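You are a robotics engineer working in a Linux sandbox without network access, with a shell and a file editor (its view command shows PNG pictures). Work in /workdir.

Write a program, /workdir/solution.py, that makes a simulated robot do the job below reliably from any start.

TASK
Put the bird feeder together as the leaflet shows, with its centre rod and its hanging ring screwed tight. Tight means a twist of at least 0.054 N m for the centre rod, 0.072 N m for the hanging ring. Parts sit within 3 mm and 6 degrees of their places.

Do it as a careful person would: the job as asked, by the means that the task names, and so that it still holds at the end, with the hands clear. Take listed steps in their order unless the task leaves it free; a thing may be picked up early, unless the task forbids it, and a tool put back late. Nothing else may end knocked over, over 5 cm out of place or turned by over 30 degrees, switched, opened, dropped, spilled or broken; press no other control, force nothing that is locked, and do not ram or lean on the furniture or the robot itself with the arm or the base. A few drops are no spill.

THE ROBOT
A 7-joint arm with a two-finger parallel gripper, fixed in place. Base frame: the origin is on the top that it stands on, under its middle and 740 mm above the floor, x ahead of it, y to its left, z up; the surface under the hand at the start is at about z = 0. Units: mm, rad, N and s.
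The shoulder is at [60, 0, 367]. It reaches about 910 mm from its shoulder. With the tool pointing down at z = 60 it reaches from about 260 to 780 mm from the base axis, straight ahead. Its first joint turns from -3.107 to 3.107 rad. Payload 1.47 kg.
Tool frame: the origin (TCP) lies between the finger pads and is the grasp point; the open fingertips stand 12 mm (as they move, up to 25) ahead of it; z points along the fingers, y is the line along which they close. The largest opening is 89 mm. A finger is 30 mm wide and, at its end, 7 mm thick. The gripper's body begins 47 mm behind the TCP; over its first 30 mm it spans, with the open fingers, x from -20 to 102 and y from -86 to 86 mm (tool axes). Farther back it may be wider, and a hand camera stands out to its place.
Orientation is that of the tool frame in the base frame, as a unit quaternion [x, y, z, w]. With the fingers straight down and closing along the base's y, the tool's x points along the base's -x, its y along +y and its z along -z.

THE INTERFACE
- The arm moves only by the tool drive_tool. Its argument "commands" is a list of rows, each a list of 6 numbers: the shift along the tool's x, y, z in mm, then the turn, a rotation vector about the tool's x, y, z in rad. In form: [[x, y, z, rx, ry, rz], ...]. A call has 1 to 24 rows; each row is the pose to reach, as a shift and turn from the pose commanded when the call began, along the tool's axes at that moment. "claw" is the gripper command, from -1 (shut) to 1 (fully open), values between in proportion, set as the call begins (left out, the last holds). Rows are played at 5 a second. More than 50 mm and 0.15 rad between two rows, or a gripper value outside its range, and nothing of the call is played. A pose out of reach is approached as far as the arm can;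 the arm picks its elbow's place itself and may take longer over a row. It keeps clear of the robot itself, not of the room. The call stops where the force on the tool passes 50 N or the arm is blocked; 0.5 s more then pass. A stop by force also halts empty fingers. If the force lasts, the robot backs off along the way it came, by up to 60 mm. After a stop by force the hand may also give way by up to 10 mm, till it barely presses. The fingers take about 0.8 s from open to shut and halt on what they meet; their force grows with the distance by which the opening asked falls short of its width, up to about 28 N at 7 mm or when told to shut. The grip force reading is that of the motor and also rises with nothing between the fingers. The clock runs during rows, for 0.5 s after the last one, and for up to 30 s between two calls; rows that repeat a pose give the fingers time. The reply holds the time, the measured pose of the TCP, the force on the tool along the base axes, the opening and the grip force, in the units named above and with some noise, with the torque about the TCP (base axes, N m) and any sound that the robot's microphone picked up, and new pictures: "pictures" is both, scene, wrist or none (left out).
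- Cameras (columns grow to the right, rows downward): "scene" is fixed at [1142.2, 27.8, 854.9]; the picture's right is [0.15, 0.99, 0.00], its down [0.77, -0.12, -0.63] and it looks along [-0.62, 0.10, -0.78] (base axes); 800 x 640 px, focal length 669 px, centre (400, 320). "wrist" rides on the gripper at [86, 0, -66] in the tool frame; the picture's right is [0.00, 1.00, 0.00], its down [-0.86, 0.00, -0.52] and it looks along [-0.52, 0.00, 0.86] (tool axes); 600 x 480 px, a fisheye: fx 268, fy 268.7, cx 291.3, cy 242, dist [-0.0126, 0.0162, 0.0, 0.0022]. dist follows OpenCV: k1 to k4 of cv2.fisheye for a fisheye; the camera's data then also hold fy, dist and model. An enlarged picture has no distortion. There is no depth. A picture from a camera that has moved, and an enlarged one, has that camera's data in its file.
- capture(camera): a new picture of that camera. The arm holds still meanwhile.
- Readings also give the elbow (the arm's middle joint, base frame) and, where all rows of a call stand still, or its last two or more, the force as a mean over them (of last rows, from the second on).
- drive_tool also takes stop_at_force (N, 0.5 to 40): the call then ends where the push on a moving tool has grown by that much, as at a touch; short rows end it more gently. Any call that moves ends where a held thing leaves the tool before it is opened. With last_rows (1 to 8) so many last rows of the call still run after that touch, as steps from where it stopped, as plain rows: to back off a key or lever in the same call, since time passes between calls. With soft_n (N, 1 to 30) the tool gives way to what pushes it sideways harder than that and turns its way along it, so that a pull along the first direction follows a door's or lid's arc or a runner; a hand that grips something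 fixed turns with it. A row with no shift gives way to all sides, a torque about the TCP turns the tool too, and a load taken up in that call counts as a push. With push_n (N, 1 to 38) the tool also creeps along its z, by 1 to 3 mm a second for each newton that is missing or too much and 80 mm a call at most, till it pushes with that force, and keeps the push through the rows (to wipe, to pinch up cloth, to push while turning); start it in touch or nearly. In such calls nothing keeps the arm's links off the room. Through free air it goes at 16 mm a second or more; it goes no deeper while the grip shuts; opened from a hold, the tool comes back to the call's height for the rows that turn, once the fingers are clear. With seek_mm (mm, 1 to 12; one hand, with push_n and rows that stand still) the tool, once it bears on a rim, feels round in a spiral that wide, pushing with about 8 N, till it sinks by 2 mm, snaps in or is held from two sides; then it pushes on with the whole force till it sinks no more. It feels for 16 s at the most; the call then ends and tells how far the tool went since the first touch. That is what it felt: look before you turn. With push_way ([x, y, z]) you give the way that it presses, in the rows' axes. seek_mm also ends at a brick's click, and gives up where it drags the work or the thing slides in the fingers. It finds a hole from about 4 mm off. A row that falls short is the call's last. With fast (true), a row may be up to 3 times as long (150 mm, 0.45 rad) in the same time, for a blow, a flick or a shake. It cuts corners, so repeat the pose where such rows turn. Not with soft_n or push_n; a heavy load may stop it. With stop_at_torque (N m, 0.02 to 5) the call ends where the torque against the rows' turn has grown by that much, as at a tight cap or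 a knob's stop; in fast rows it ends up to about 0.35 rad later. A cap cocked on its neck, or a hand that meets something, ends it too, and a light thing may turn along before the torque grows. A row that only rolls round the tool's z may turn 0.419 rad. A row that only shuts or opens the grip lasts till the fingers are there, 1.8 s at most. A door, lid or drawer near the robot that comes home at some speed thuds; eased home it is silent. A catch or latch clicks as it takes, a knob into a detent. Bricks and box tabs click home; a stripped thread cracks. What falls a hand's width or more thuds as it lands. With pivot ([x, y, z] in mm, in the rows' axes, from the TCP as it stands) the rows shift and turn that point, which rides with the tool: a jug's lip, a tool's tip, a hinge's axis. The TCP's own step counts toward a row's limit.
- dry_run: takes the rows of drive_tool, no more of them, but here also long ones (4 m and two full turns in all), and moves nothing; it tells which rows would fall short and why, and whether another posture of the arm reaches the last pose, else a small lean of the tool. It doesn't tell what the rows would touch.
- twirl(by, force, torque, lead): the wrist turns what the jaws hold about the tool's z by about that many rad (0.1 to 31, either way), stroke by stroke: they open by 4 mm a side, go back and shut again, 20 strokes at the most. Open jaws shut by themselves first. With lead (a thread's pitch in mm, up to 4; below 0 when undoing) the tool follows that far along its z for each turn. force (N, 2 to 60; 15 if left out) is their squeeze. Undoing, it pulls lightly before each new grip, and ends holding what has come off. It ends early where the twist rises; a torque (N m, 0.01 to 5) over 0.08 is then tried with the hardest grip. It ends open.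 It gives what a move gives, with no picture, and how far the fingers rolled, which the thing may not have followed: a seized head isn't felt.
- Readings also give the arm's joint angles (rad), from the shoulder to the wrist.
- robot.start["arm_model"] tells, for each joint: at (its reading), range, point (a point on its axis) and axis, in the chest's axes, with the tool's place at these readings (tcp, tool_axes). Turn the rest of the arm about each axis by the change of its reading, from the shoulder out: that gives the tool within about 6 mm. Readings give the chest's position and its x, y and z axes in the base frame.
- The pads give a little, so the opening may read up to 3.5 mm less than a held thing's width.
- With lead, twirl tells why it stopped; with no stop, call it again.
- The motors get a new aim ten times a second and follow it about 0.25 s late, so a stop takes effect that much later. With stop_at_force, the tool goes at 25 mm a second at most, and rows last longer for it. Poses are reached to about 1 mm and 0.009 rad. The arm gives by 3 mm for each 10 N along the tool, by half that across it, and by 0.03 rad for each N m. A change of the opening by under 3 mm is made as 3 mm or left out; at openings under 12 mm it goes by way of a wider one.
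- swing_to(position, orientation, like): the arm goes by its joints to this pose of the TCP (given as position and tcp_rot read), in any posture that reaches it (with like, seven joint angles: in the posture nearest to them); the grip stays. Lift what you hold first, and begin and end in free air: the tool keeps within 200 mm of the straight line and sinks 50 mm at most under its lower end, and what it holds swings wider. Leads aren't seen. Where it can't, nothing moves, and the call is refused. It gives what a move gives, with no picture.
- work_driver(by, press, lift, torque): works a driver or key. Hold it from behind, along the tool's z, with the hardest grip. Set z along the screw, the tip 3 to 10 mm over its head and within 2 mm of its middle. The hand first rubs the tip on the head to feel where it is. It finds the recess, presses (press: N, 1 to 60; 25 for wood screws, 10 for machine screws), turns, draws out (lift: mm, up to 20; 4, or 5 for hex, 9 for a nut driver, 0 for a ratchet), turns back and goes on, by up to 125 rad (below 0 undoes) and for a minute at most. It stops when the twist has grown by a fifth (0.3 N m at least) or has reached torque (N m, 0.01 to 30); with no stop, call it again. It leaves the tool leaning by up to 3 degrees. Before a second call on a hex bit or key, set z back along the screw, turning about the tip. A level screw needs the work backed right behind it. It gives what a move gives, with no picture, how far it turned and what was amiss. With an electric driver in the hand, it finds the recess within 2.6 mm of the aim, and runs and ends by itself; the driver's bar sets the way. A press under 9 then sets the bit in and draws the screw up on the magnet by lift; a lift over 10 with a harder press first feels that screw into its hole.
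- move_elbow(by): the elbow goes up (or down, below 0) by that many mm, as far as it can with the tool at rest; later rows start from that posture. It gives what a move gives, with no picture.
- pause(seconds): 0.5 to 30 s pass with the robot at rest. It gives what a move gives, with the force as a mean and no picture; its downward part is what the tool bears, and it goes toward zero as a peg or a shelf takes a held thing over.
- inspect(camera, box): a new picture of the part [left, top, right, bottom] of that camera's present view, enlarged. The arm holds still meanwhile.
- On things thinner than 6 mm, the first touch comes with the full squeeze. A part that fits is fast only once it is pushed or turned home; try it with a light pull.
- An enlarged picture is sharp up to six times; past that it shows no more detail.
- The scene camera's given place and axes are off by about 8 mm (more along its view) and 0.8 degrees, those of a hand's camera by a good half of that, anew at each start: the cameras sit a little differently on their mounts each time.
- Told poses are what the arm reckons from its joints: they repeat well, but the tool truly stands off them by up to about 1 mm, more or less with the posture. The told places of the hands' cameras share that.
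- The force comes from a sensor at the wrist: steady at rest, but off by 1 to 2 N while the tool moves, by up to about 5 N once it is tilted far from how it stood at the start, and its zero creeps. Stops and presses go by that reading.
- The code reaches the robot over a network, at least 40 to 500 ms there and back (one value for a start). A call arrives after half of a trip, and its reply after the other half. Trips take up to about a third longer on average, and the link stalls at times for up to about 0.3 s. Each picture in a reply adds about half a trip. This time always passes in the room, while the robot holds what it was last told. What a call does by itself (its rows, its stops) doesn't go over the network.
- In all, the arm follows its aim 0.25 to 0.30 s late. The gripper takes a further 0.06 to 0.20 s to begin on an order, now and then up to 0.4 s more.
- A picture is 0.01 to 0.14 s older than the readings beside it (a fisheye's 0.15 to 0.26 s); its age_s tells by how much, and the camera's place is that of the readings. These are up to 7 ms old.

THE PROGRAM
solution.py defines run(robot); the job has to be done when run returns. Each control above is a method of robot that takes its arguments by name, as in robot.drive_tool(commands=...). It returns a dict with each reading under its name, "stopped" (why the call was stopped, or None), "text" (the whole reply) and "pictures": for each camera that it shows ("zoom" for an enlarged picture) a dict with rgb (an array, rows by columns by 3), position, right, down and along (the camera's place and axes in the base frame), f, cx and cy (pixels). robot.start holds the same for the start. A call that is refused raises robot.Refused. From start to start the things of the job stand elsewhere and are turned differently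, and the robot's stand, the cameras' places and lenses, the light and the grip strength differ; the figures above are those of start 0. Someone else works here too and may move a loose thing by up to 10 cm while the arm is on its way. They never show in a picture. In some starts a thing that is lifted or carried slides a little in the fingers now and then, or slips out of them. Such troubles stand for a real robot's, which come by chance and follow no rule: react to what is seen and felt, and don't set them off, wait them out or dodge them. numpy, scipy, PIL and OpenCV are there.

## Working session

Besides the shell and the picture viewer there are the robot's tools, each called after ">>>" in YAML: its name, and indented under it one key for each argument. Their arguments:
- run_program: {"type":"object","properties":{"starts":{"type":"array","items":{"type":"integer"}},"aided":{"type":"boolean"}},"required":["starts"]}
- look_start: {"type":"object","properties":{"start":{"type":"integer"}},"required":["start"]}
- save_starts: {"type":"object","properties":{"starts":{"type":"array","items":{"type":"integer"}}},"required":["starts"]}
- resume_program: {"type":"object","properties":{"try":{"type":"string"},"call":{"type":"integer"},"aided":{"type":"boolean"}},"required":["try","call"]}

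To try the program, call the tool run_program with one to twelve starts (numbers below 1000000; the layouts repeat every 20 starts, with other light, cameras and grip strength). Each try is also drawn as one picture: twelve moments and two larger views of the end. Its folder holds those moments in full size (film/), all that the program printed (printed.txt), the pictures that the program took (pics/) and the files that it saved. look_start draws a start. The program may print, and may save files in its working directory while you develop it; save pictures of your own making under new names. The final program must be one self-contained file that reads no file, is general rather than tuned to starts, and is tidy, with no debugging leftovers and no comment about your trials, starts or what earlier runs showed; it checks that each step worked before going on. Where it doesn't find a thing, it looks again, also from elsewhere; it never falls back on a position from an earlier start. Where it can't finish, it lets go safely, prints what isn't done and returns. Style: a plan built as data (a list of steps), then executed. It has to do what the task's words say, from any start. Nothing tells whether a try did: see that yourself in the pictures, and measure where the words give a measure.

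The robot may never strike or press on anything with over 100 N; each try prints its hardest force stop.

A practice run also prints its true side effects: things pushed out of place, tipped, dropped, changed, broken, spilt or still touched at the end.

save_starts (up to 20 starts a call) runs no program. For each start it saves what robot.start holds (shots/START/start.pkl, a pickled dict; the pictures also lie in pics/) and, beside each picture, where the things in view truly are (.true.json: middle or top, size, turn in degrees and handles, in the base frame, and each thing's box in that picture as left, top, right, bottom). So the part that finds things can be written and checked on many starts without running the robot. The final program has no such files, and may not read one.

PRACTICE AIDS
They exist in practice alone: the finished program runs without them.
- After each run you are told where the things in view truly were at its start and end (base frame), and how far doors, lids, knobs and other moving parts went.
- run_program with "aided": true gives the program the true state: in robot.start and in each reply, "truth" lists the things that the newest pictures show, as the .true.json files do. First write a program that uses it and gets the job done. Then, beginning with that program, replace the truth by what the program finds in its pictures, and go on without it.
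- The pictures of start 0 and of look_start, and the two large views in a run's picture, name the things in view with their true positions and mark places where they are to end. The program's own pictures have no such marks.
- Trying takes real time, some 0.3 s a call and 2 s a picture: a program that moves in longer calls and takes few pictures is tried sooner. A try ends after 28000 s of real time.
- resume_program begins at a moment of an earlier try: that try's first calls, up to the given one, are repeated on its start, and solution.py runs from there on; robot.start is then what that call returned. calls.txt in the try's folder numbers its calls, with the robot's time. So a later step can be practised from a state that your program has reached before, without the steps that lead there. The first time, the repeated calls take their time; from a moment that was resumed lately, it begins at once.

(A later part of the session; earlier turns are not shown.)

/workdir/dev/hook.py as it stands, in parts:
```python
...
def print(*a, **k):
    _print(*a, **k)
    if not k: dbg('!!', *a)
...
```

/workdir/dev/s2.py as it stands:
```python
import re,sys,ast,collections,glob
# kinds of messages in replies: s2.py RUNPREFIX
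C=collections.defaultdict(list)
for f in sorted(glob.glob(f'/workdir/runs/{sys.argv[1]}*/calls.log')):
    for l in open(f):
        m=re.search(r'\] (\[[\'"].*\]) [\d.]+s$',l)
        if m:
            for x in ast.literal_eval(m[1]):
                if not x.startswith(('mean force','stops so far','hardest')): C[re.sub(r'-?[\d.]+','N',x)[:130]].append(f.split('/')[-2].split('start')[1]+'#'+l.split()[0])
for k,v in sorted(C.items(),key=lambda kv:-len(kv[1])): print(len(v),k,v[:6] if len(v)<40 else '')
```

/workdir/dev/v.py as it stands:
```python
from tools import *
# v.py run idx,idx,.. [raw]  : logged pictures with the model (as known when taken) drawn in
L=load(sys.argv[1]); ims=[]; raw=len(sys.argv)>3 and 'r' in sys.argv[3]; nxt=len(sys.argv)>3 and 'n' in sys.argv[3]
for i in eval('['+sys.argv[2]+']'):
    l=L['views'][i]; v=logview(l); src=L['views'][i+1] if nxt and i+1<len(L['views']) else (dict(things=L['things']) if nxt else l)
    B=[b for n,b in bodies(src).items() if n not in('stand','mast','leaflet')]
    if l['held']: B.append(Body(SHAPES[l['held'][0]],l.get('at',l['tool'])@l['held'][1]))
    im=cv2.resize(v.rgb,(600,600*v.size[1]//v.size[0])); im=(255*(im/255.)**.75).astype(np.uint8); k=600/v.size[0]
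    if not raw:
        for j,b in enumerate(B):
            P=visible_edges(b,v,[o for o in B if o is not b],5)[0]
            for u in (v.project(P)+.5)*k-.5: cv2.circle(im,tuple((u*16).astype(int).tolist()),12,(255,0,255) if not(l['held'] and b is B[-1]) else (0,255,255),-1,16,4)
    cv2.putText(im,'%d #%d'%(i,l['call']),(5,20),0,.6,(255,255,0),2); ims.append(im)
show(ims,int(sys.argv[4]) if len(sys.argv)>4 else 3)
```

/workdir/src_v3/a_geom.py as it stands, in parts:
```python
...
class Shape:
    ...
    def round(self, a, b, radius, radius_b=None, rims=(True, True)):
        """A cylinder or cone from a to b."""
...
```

```bash
cd /workdir/dev; python3 v.py 024_start31 "50,51,52,54,67,68" "" 3; cp ../pics/m.png ../pics/m1.png; python3 v.py 024_start31 "50,51,52,54,67,68" r 3
```

```text
Traceback (most recent call last):
  File "/workdir/dev/v.py", line 11, in <module>
    P=visible_edges(b,v,[o for o in B if o is not b],5)[0]
      ~~~~~~~~~~~~~^^^^^^^^^^^^^^^^^^^^^^^^^^^^^^^^^^^^
  File "/workdir/src/c_vision.py", line 108, in visible_edges
    points, ways = body.shape.outline(eye, step)
                   ~~~~~~~~~~~~~~~~~~^^^^^^^^^^^
  File "/workdir/src/a_geom.py", line 223, in outline
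    return np.vstack(points), np.vstack(ways)
           ~~~~~~~~~^^^^^^^^
ValueError: need at least one array to concatenate
```

View /workdir/pics/m1.png

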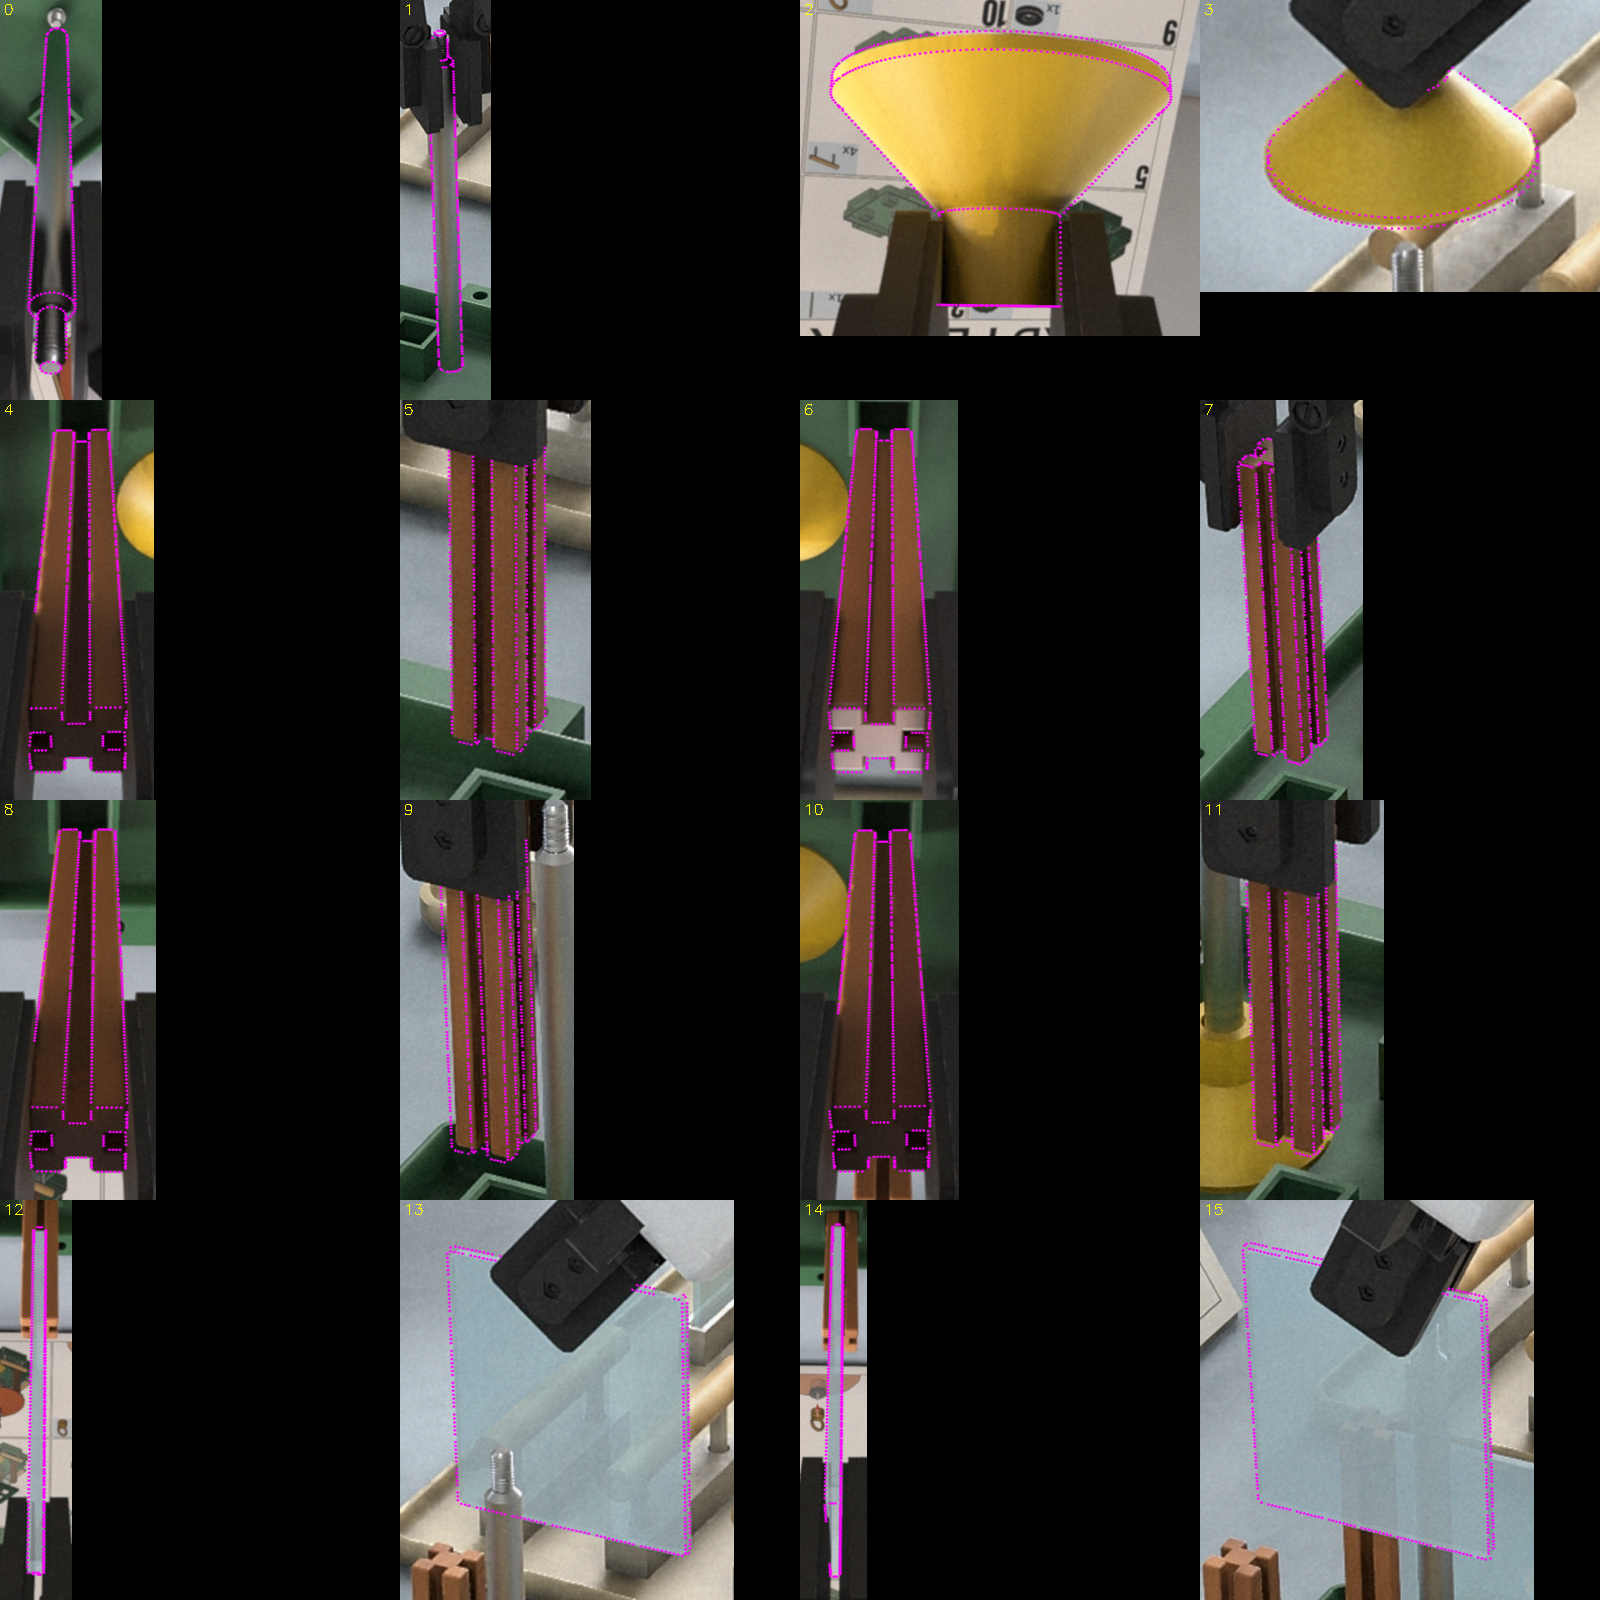

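```bash
cd /workdir/dev; sed -i "s/not in('stand','mast','leaflet')/not in('stand','mast','leaflet','room')/" v.py; python3 v.py 024_start31 "50,51,52,54,67,68" "" 3
```

```text
(no output)
```

View /workdir/pics/m.png

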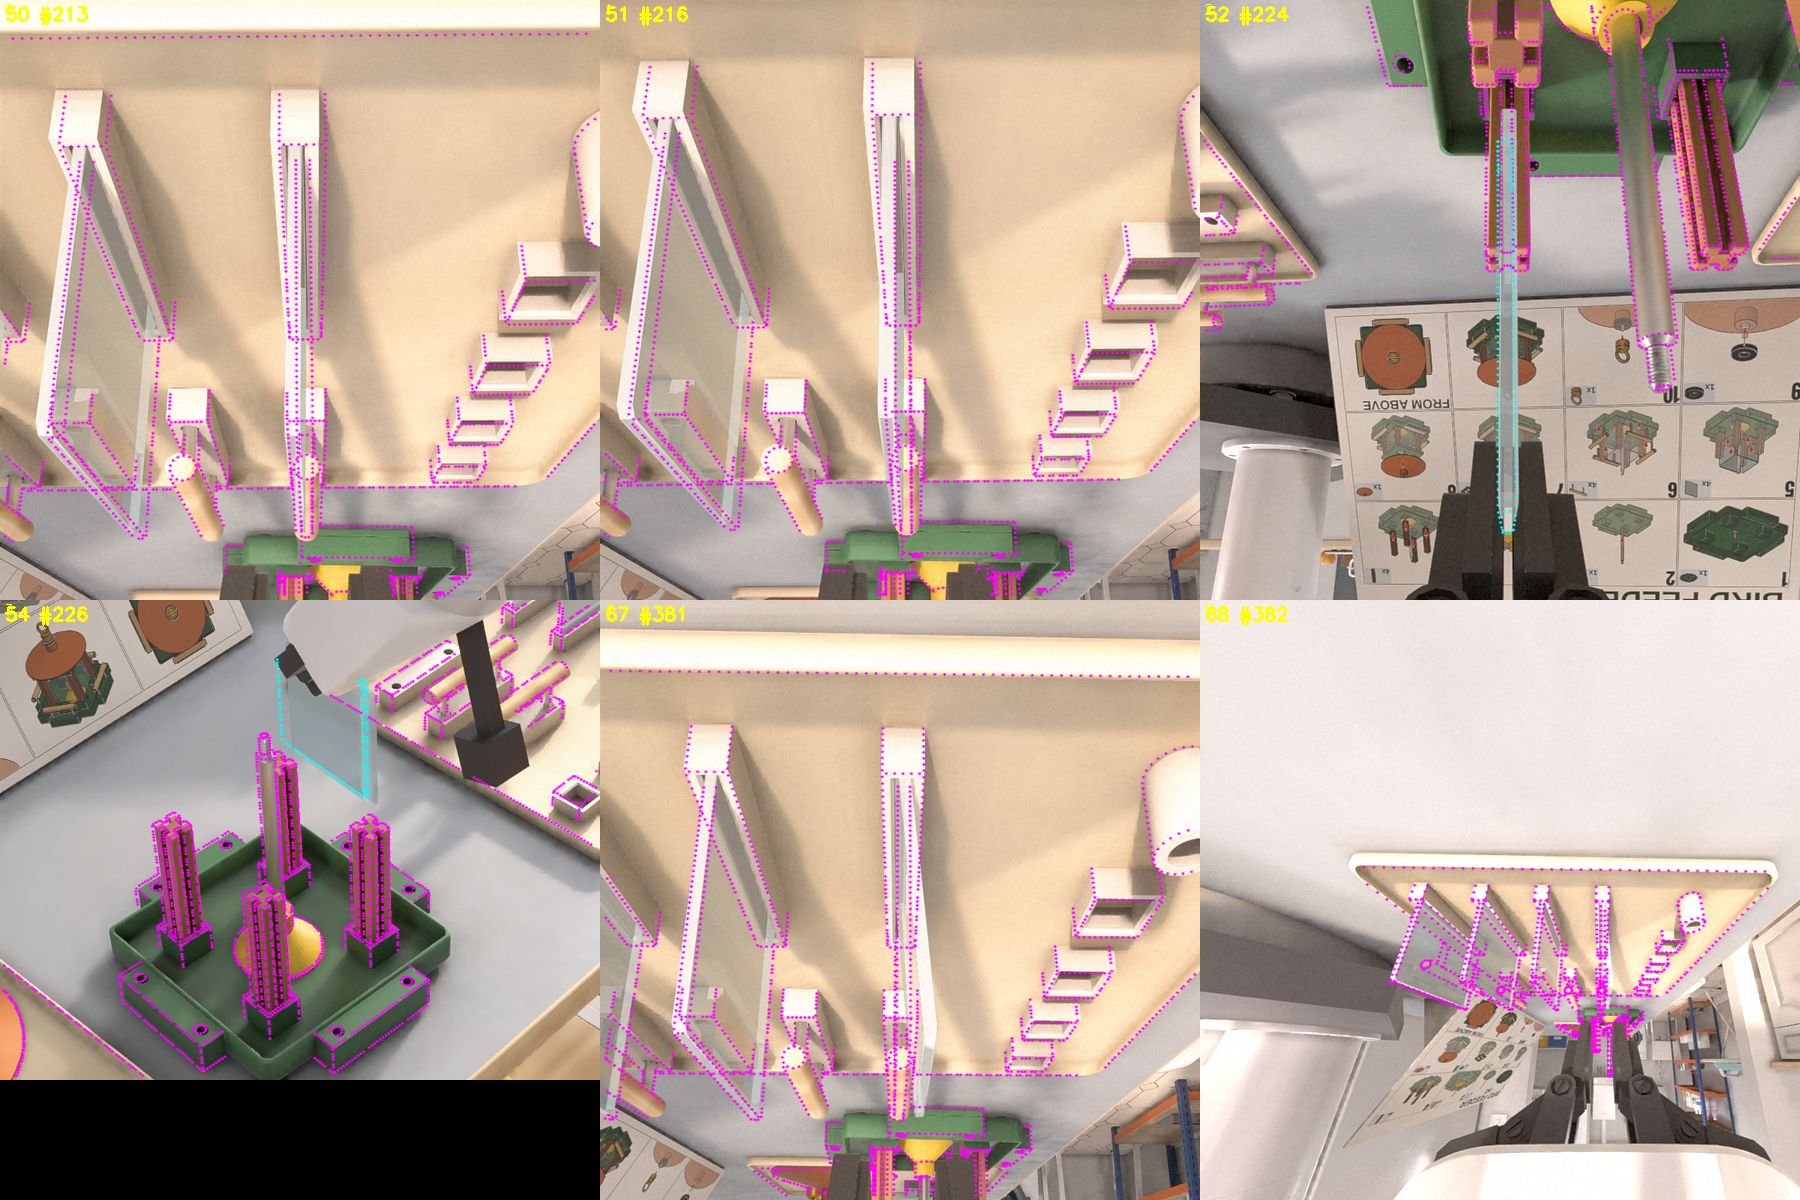

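```bash
cd /workdir; grep -n "pane 4" runs/024_start21/dbg.log | head -12 | cut -c1-150; sed -n '1,12p' runs/024_start21/dbg.log | cut -c1-150; echo; awk '/== pane 2/{f=1} /== pane 3/{f=0} f' runs/024_start34/dbg.log | grep -v merits | cut -c1-140 | awk '/lower/{n++; if(n>2 && n%7) next} !/lower/{n=0} {print}'; awk '/== perch 4/{f=1} /== frame/{f=0} f' runs/024_start34/dbg.log | cut -c1-170 | awk '/lower/{n++; if(n>2 && n%7) next} !/lower/{n=0} {print}'
```

```text
8:#20 p7 survey rack [502.69 255.87   0.   135.15   0.  ] lost ['perch 2', 'pane 4', 'post 3']
10:#20 p7 spot pane 4 0.94 [376.01  -3.04   4.61 126.68  31.35]
152:#328 p82 study pane 4 0.41 [393.81 -25.64   3.3  127.94  24.42] [408.49 -18.04  39.73]
153:#328 p82 study pane 4 0.39 [383.89  -8.29  16.71 -56.79  16.32] [380.45 -18.99  55.1 ]
154:#328 p82 study pane 4 0.49 [379.75 -11.52   7.05 125.15  26.12] [396.86  -7.36  42.96]
155:#328 p82 study pane 4 0.46 [381.49 -15.18   4.86 126.52  24.92] [397.28  -9.3   41.13]
156:#328 p82 study pane 4 0.44 [393.57 -25.64   2.93 -52.02  24.54] [408.33 -18.01  39.32]
157:#328 p82 study pane 4 0.38 [394.92 -26.06   6.72 127.73  25.12] [410.08 -18.42  42.94]
158:#328 p82 study pane 4 0.38 [388.48 -23.52   0.02 126.77  26.13] [404.87 -17.06  35.93]
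159:#328 p82 !! pane 4: the part is not where it was seen
161:#334 p84 above pane 4 0.28 [0.27 0.62 0.04] 0.34 2.9
162:#334 p84 spot pane 4 0.60 [433.38 -70.68   6.24 130.17  18.49]
#2 p1 recognise 0.89 [571.6  39.6   0.   44.    0. ] ['0.77', '0.87', '0.74']
#5 p2 base view 0.55 [584.05  38.26   5.48  43.99   0.4 ]
#8 p3 base view 0.78 [581.74  47.91   5.89  44.14   0.33]
#11 p4 base view 0.81 [575.43  48.44   5.43  44.15   0.19]
#14 p5 base view 0.77 [571.62  40.13   5.78  44.07   0.23]
#14 p5 calibrated [0.62 0.83 0.86 0.85] [578.25  42.02   0.24  44.27   0.  ]
#20 p7 relocate rack 0.68 [502.69 255.87   0.59 135.15   0.04]
#20 p7 survey rack [502.69 255.87   0.   135.15   0.  ] lost ['perch 2', 'pane 4', 'post 3']
#20 p7 spot perch 2 0.73 [462.03 381.18  19.52 -49.94 105.7 ]
#20 p7 spot pane 4 0.94 [376.01  -3.04   4.61 126.68  31.35]
#20 p7 spot post 3 0.53 [434.79 332.25   0.1  -42.76  74.68]
#26 p9 relocate tray 1.00 [ 771.7  -158.54    0.36  135.24    0.04]

#253 p61 !! == pane 2 call 253 real 1084
#253 p61 plan pane 3 final grip 3 [259.4  332.29  91.97 134.5 ]
#256 p62 confirm pane 3 0.96 [ 1.67 -2.51  0.   -0.02]
#259 p62 gap 2.7 [ 0.1 -0.7  0.1]
#266 p64 follow base 0.71 [-1.37 -0.98 -0.32  0.07]
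#267 p65 side view 0.85 [1.79 0.59 2.16] [ 2.26 -4.18 -2.87]
#267 p65 load 0.87 [-1.34  0.7  -0.14] [0.15 0.68 0.54] ['0.96/178', '0.65/74']
#269 p65 lower [ 1.77  0.59 81.82] [-0.3 -0.2  1.2]
#271 p65 lower [ 0.26  0.01 82.41] [ 0.  -0.4  1.3]
#281 p65 lower [ 0.52  0.78 81.82] [ 0.3 -0.1  1. ]
#295 p65 lower [ 1.    2.04 81.62] [ 0.  -0.3  0.8]
#297 p65 !! pane 3: the part does not go in
#302 p67 follow base 0.71 [ 0.14 -0.18 -0.57  0.04]
#303 p68 side view 0.85 [1.92 0.31 1.84] [ 2.83 -4.35 -2.67]
#303 p68 load 0.87 [-0.21  0.29 -0.01] [ 0.02 -0.01 -0.31] ['0.97/179', '0.62/75']
#305 p68 lower [ 0.14 -0.11 81.95] [0.4 0.2 2.1]
#307 p68 lower [ 0.37  0.43 82.17] [ 0.1 -0.1  1.7]
#317 p68 lower [ 0.99  1.36 82.21] [ 0.2 -0.1  1.1]
#331 p68 lower [ 0.84  0.95 81.88] [0.2 0.  1.2]
#333 p68 !! pane 3: the part does not go in
#338 p70 follow base 0.73 [ 0.07 -0.07 -0.52 -0.1 ]
#339 p71 side view 0.85 [1.92 0.29 2.02] [ 2.8  -5.5  -4.15]
#339 p71 load 0.86 [-0.14 -0.24  0.02] [-0.    0.   -0.22] ['0.95/180', '0.64/75']
#341 p71 lower [ 0.73  0.82 82.33] [ 0.5 -0.3  1.6]
#343 p71 lower [ 0.36 -0.06 82.66] [ 0.1 -0.3  1.2]
#353 p71 lower [ 2.4   0.78 82.29] [-0.1 -0.4  1.3]
#367 p71 lower [ 1.93  0.35 82.49] [-0.3 -0.2  1.7]
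#369 p71 !! pane 3: the part does not go in
#370 p71 replan (False, 'rack')
#375 p73 follow rack 0.79 [-0.29  1.19 -0.14  0.19]
#376 p74 side view 0.90 [-0.22  0.95  2.95] [10.19 -2.8   1.84]
#376 p74 load 0.78 [-1.52  3.48 -0.19] [ 0.13 -0.18 -2.14] ['0.96/177', '0.54/135']
#376 p74 replan (True, 'base')
#381 p76 follow base 0.69 [-0.45  0.18 -0.56 -0.01]
#382 p77 side view 0.85 [2.02 0.59 1.62] [ 2.03 -5.67 -4.41]
#382 p77 load 0.88 [ 0.64 -1.91  0.09] [-0.06  0.09  1.18] ['0.95/184', '0.67/62']
#384 p77 lower [ 1.5   0.37 81.85] [-0.2 -0.4  1. ]
#386 p77 lower [ 1.01  0.07 81.98] [-0.3 -0.3  0.6]
#396 p77 lower [ 1.55  0.17 81.77] [-0.6 -0.3  1.2]
#410 p77 lower [ 2.78  0.78 82.01] [-0.1 -0.3  0.9]
#412 p77 !! pane 3: the part does not go in
#417 p79 follow base 0.72 [ 0.46 -0.1  -0.65  0.08]
#418 p80 side view 0.85 [1.87 0.24 1.7 ] [ 2.39 -4.76 -3.17]
#418 p80 load 0.96 [ 3.89 -7.91  0.04] [-0.14 -0.03  0.08] ['0.96/191', '0.95/74']
#418 p80 replan (True, 'base')
#422 p82 follow base 0.71 [-0.01 -0.12 -0.29  0.07]
#423 p83 side view 0.85 [1.98 0.45 2.08] [ 2.91 -4.15 -2.33]
#423 p83 load 0.95 [ 0.02 -0.13  0.  ] [ 0.03 -0.02 -0.01] ['0.95/176', '0.96/73']
#427 p83 lower [0.92 0.32 3.53] [ 0.  -0.3  1.5]
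#432 p85 follow base 0.63 [-0.39  1.12 -0.35 -0.26]
#432 p85 above pane 3 1.00 [ 0.29 -0.44 -0.77] 0.96 2.1
#555 p115 !! == perch 4 call 555 real 4115
#555 p115 plan frame final grip 49 [875.1  -66.76  45.14   6.58]
#559 p116 confirm frame 1.00 [-0.63  0.63  0.3   0.04]
#562 p116 gap 21.3 [ 0.  -0.1  0.4]
#568 p118 follow base 0.99 [ 2.3   0.5   0.08 -0.16]
#569 p119 side view 0.81 [-0.51  0.29  1.66] [  2.92 -10.6   -7.77]
#569 p119 load 0.77 [ 0.42 -0.24  0.12] [-0.32  0.13  0.12] ['0.96/321', '0.57/307']
#571 p119 lower [ 0.19 -0.12 51.97] [-0.5 -0.7  0.2]
#573 p119 lower [ 0.24 -0.07 51.77] [-0.9 -0.7  0.7]
#584 p119 lower [ 0.32 -0.63  7.26] [-1.3 -2.   0.7]
#598 p119 lower [-0.2  -0.03  7.07] [-0.1 -1.3  0.7]
#608 p119 !! frame: the part does not go in
#615 p121 follow base 0.94 [ 0.41  0.16 -0.    0.03]
#616 p122 side view 0.81 [-0.42  0.16  2.04] [ 3.01 -8.75 -5.77]
#616 p122 load 0.35 [-0.9   0.72 -0.35] [-1.35  1.22  0.35] ['0.37/308', '0.34/305']
#617 p122 !! frame: the part does not show in the fingers
#621 p124 follow base 0.92 [-0.05  0.09 -0.01 -0.03]
#622 p125 side view 0.81 [-0.46  0.22  1.94] [ 2.99 -9.18 -6.21]
#622 p125 merits [[18.0, -19.0], [-4.0, -15.0], [56.0, -14.0], [13.0, -23.0], [-6.0, -10.0], [-6.0, -28.0], [-11.0, -20.0], [-21.0, -28.0], [-10.0, -23.0]] [10.1  8.1  6.
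#622 p125 load 0.71 [ 0.24 -0.46 -0.08] [-3.85  5.6   0.12] ['0.94/313', '0.47/313']
#622 p125 replan (True, 'base')
#626 p127 follow base 0.95 [-0.59  0.19  0.16  0.05]
#627 p128 side view 0.81 [-0.3   0.81  1.52] [ 2.86 -8.68 -5.63]
#627 p128 load 0.90 [ 0.01  0.03 -0.06] [ 0.1   0.08 -0.02] ['0.95/323', '0.85/316']
#631 p128 lower [ 0.03 -0.2   0.58] [-0.8 -0.8  0.9]
#636 p130 follow base 0.97 [-0.96 -0.67  0.73  0.34]
#636 p130 above frame 0.99 [0.32 0.44 0.07] 0.99 0.2
```

```bash
cd /workdir; grep -h "confirm pane" runs/02[024]_*/dbg.log | grep -oP "confirm pane \d \K.*" | python3 -c "
import sys,re,numpy as np
A=np.array([[float(x) for x in re.findall(r'-?\d+\.?\d*',l)] for l in sys.stdin])
print(len(A)); print(np.sort(np.hypot(A[:,1],A[:,2]))[::-1][:25].round(1)); print(np.sort(A[:,0])[:25])"; ls runs/024_start21/pics | tail -5; python3 dev/s2.py 024
```

```text
109
[8.1 6.  5.1 5.  4.7 3.5 3.4 3.4 3.1 3.  3.  2.9 2.9 2.9 2.9 2.6 2.4 2.4
 2.4 2.3 2.3 2.3 2.2 2.2 2.1]
[0.5  0.53 0.65 0.71 0.72 0.72 0.73 0.74 0.74 0.78 0.79 0.82 0.83 0.84
 0.84 0.84 0.84 0.85 0.86 0.86 0.86 0.86 0.86 0.87 0.87]
424_zoom.png
427_zoom.json
427_zoom.png
430_zoom.json
430_zoom.png
346 stopped in row N: the force on the tool changed by as much as was asked; the commanded pose now lies on the row's line, as far alo 
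13 stopped in row N: the torque grew by the amount asked; the commanded pose is now the measured one ['14#601', '20#536', '21#86', '22#90', '22#560', '24#91']
1 stopped in row N: the held thing left the tool; the commanded pose is now the measured one ['22#438']
```

```bash
cd /workdir; ls; wc -l src/*.py
```

```text
b
build.sh
dev
pics
runs
shots
solution.py
src
src_v2
src_v3
start0
   292 src/a_geom.py
   333 src/b_shapes.py
   359 src/c_vision.py
   298 src/d_arm.py
   344 src/e_sight.py
   149 src/f_planner.py
   301 src/g_job.py
    15 src/z_run.py
  2091 total
```

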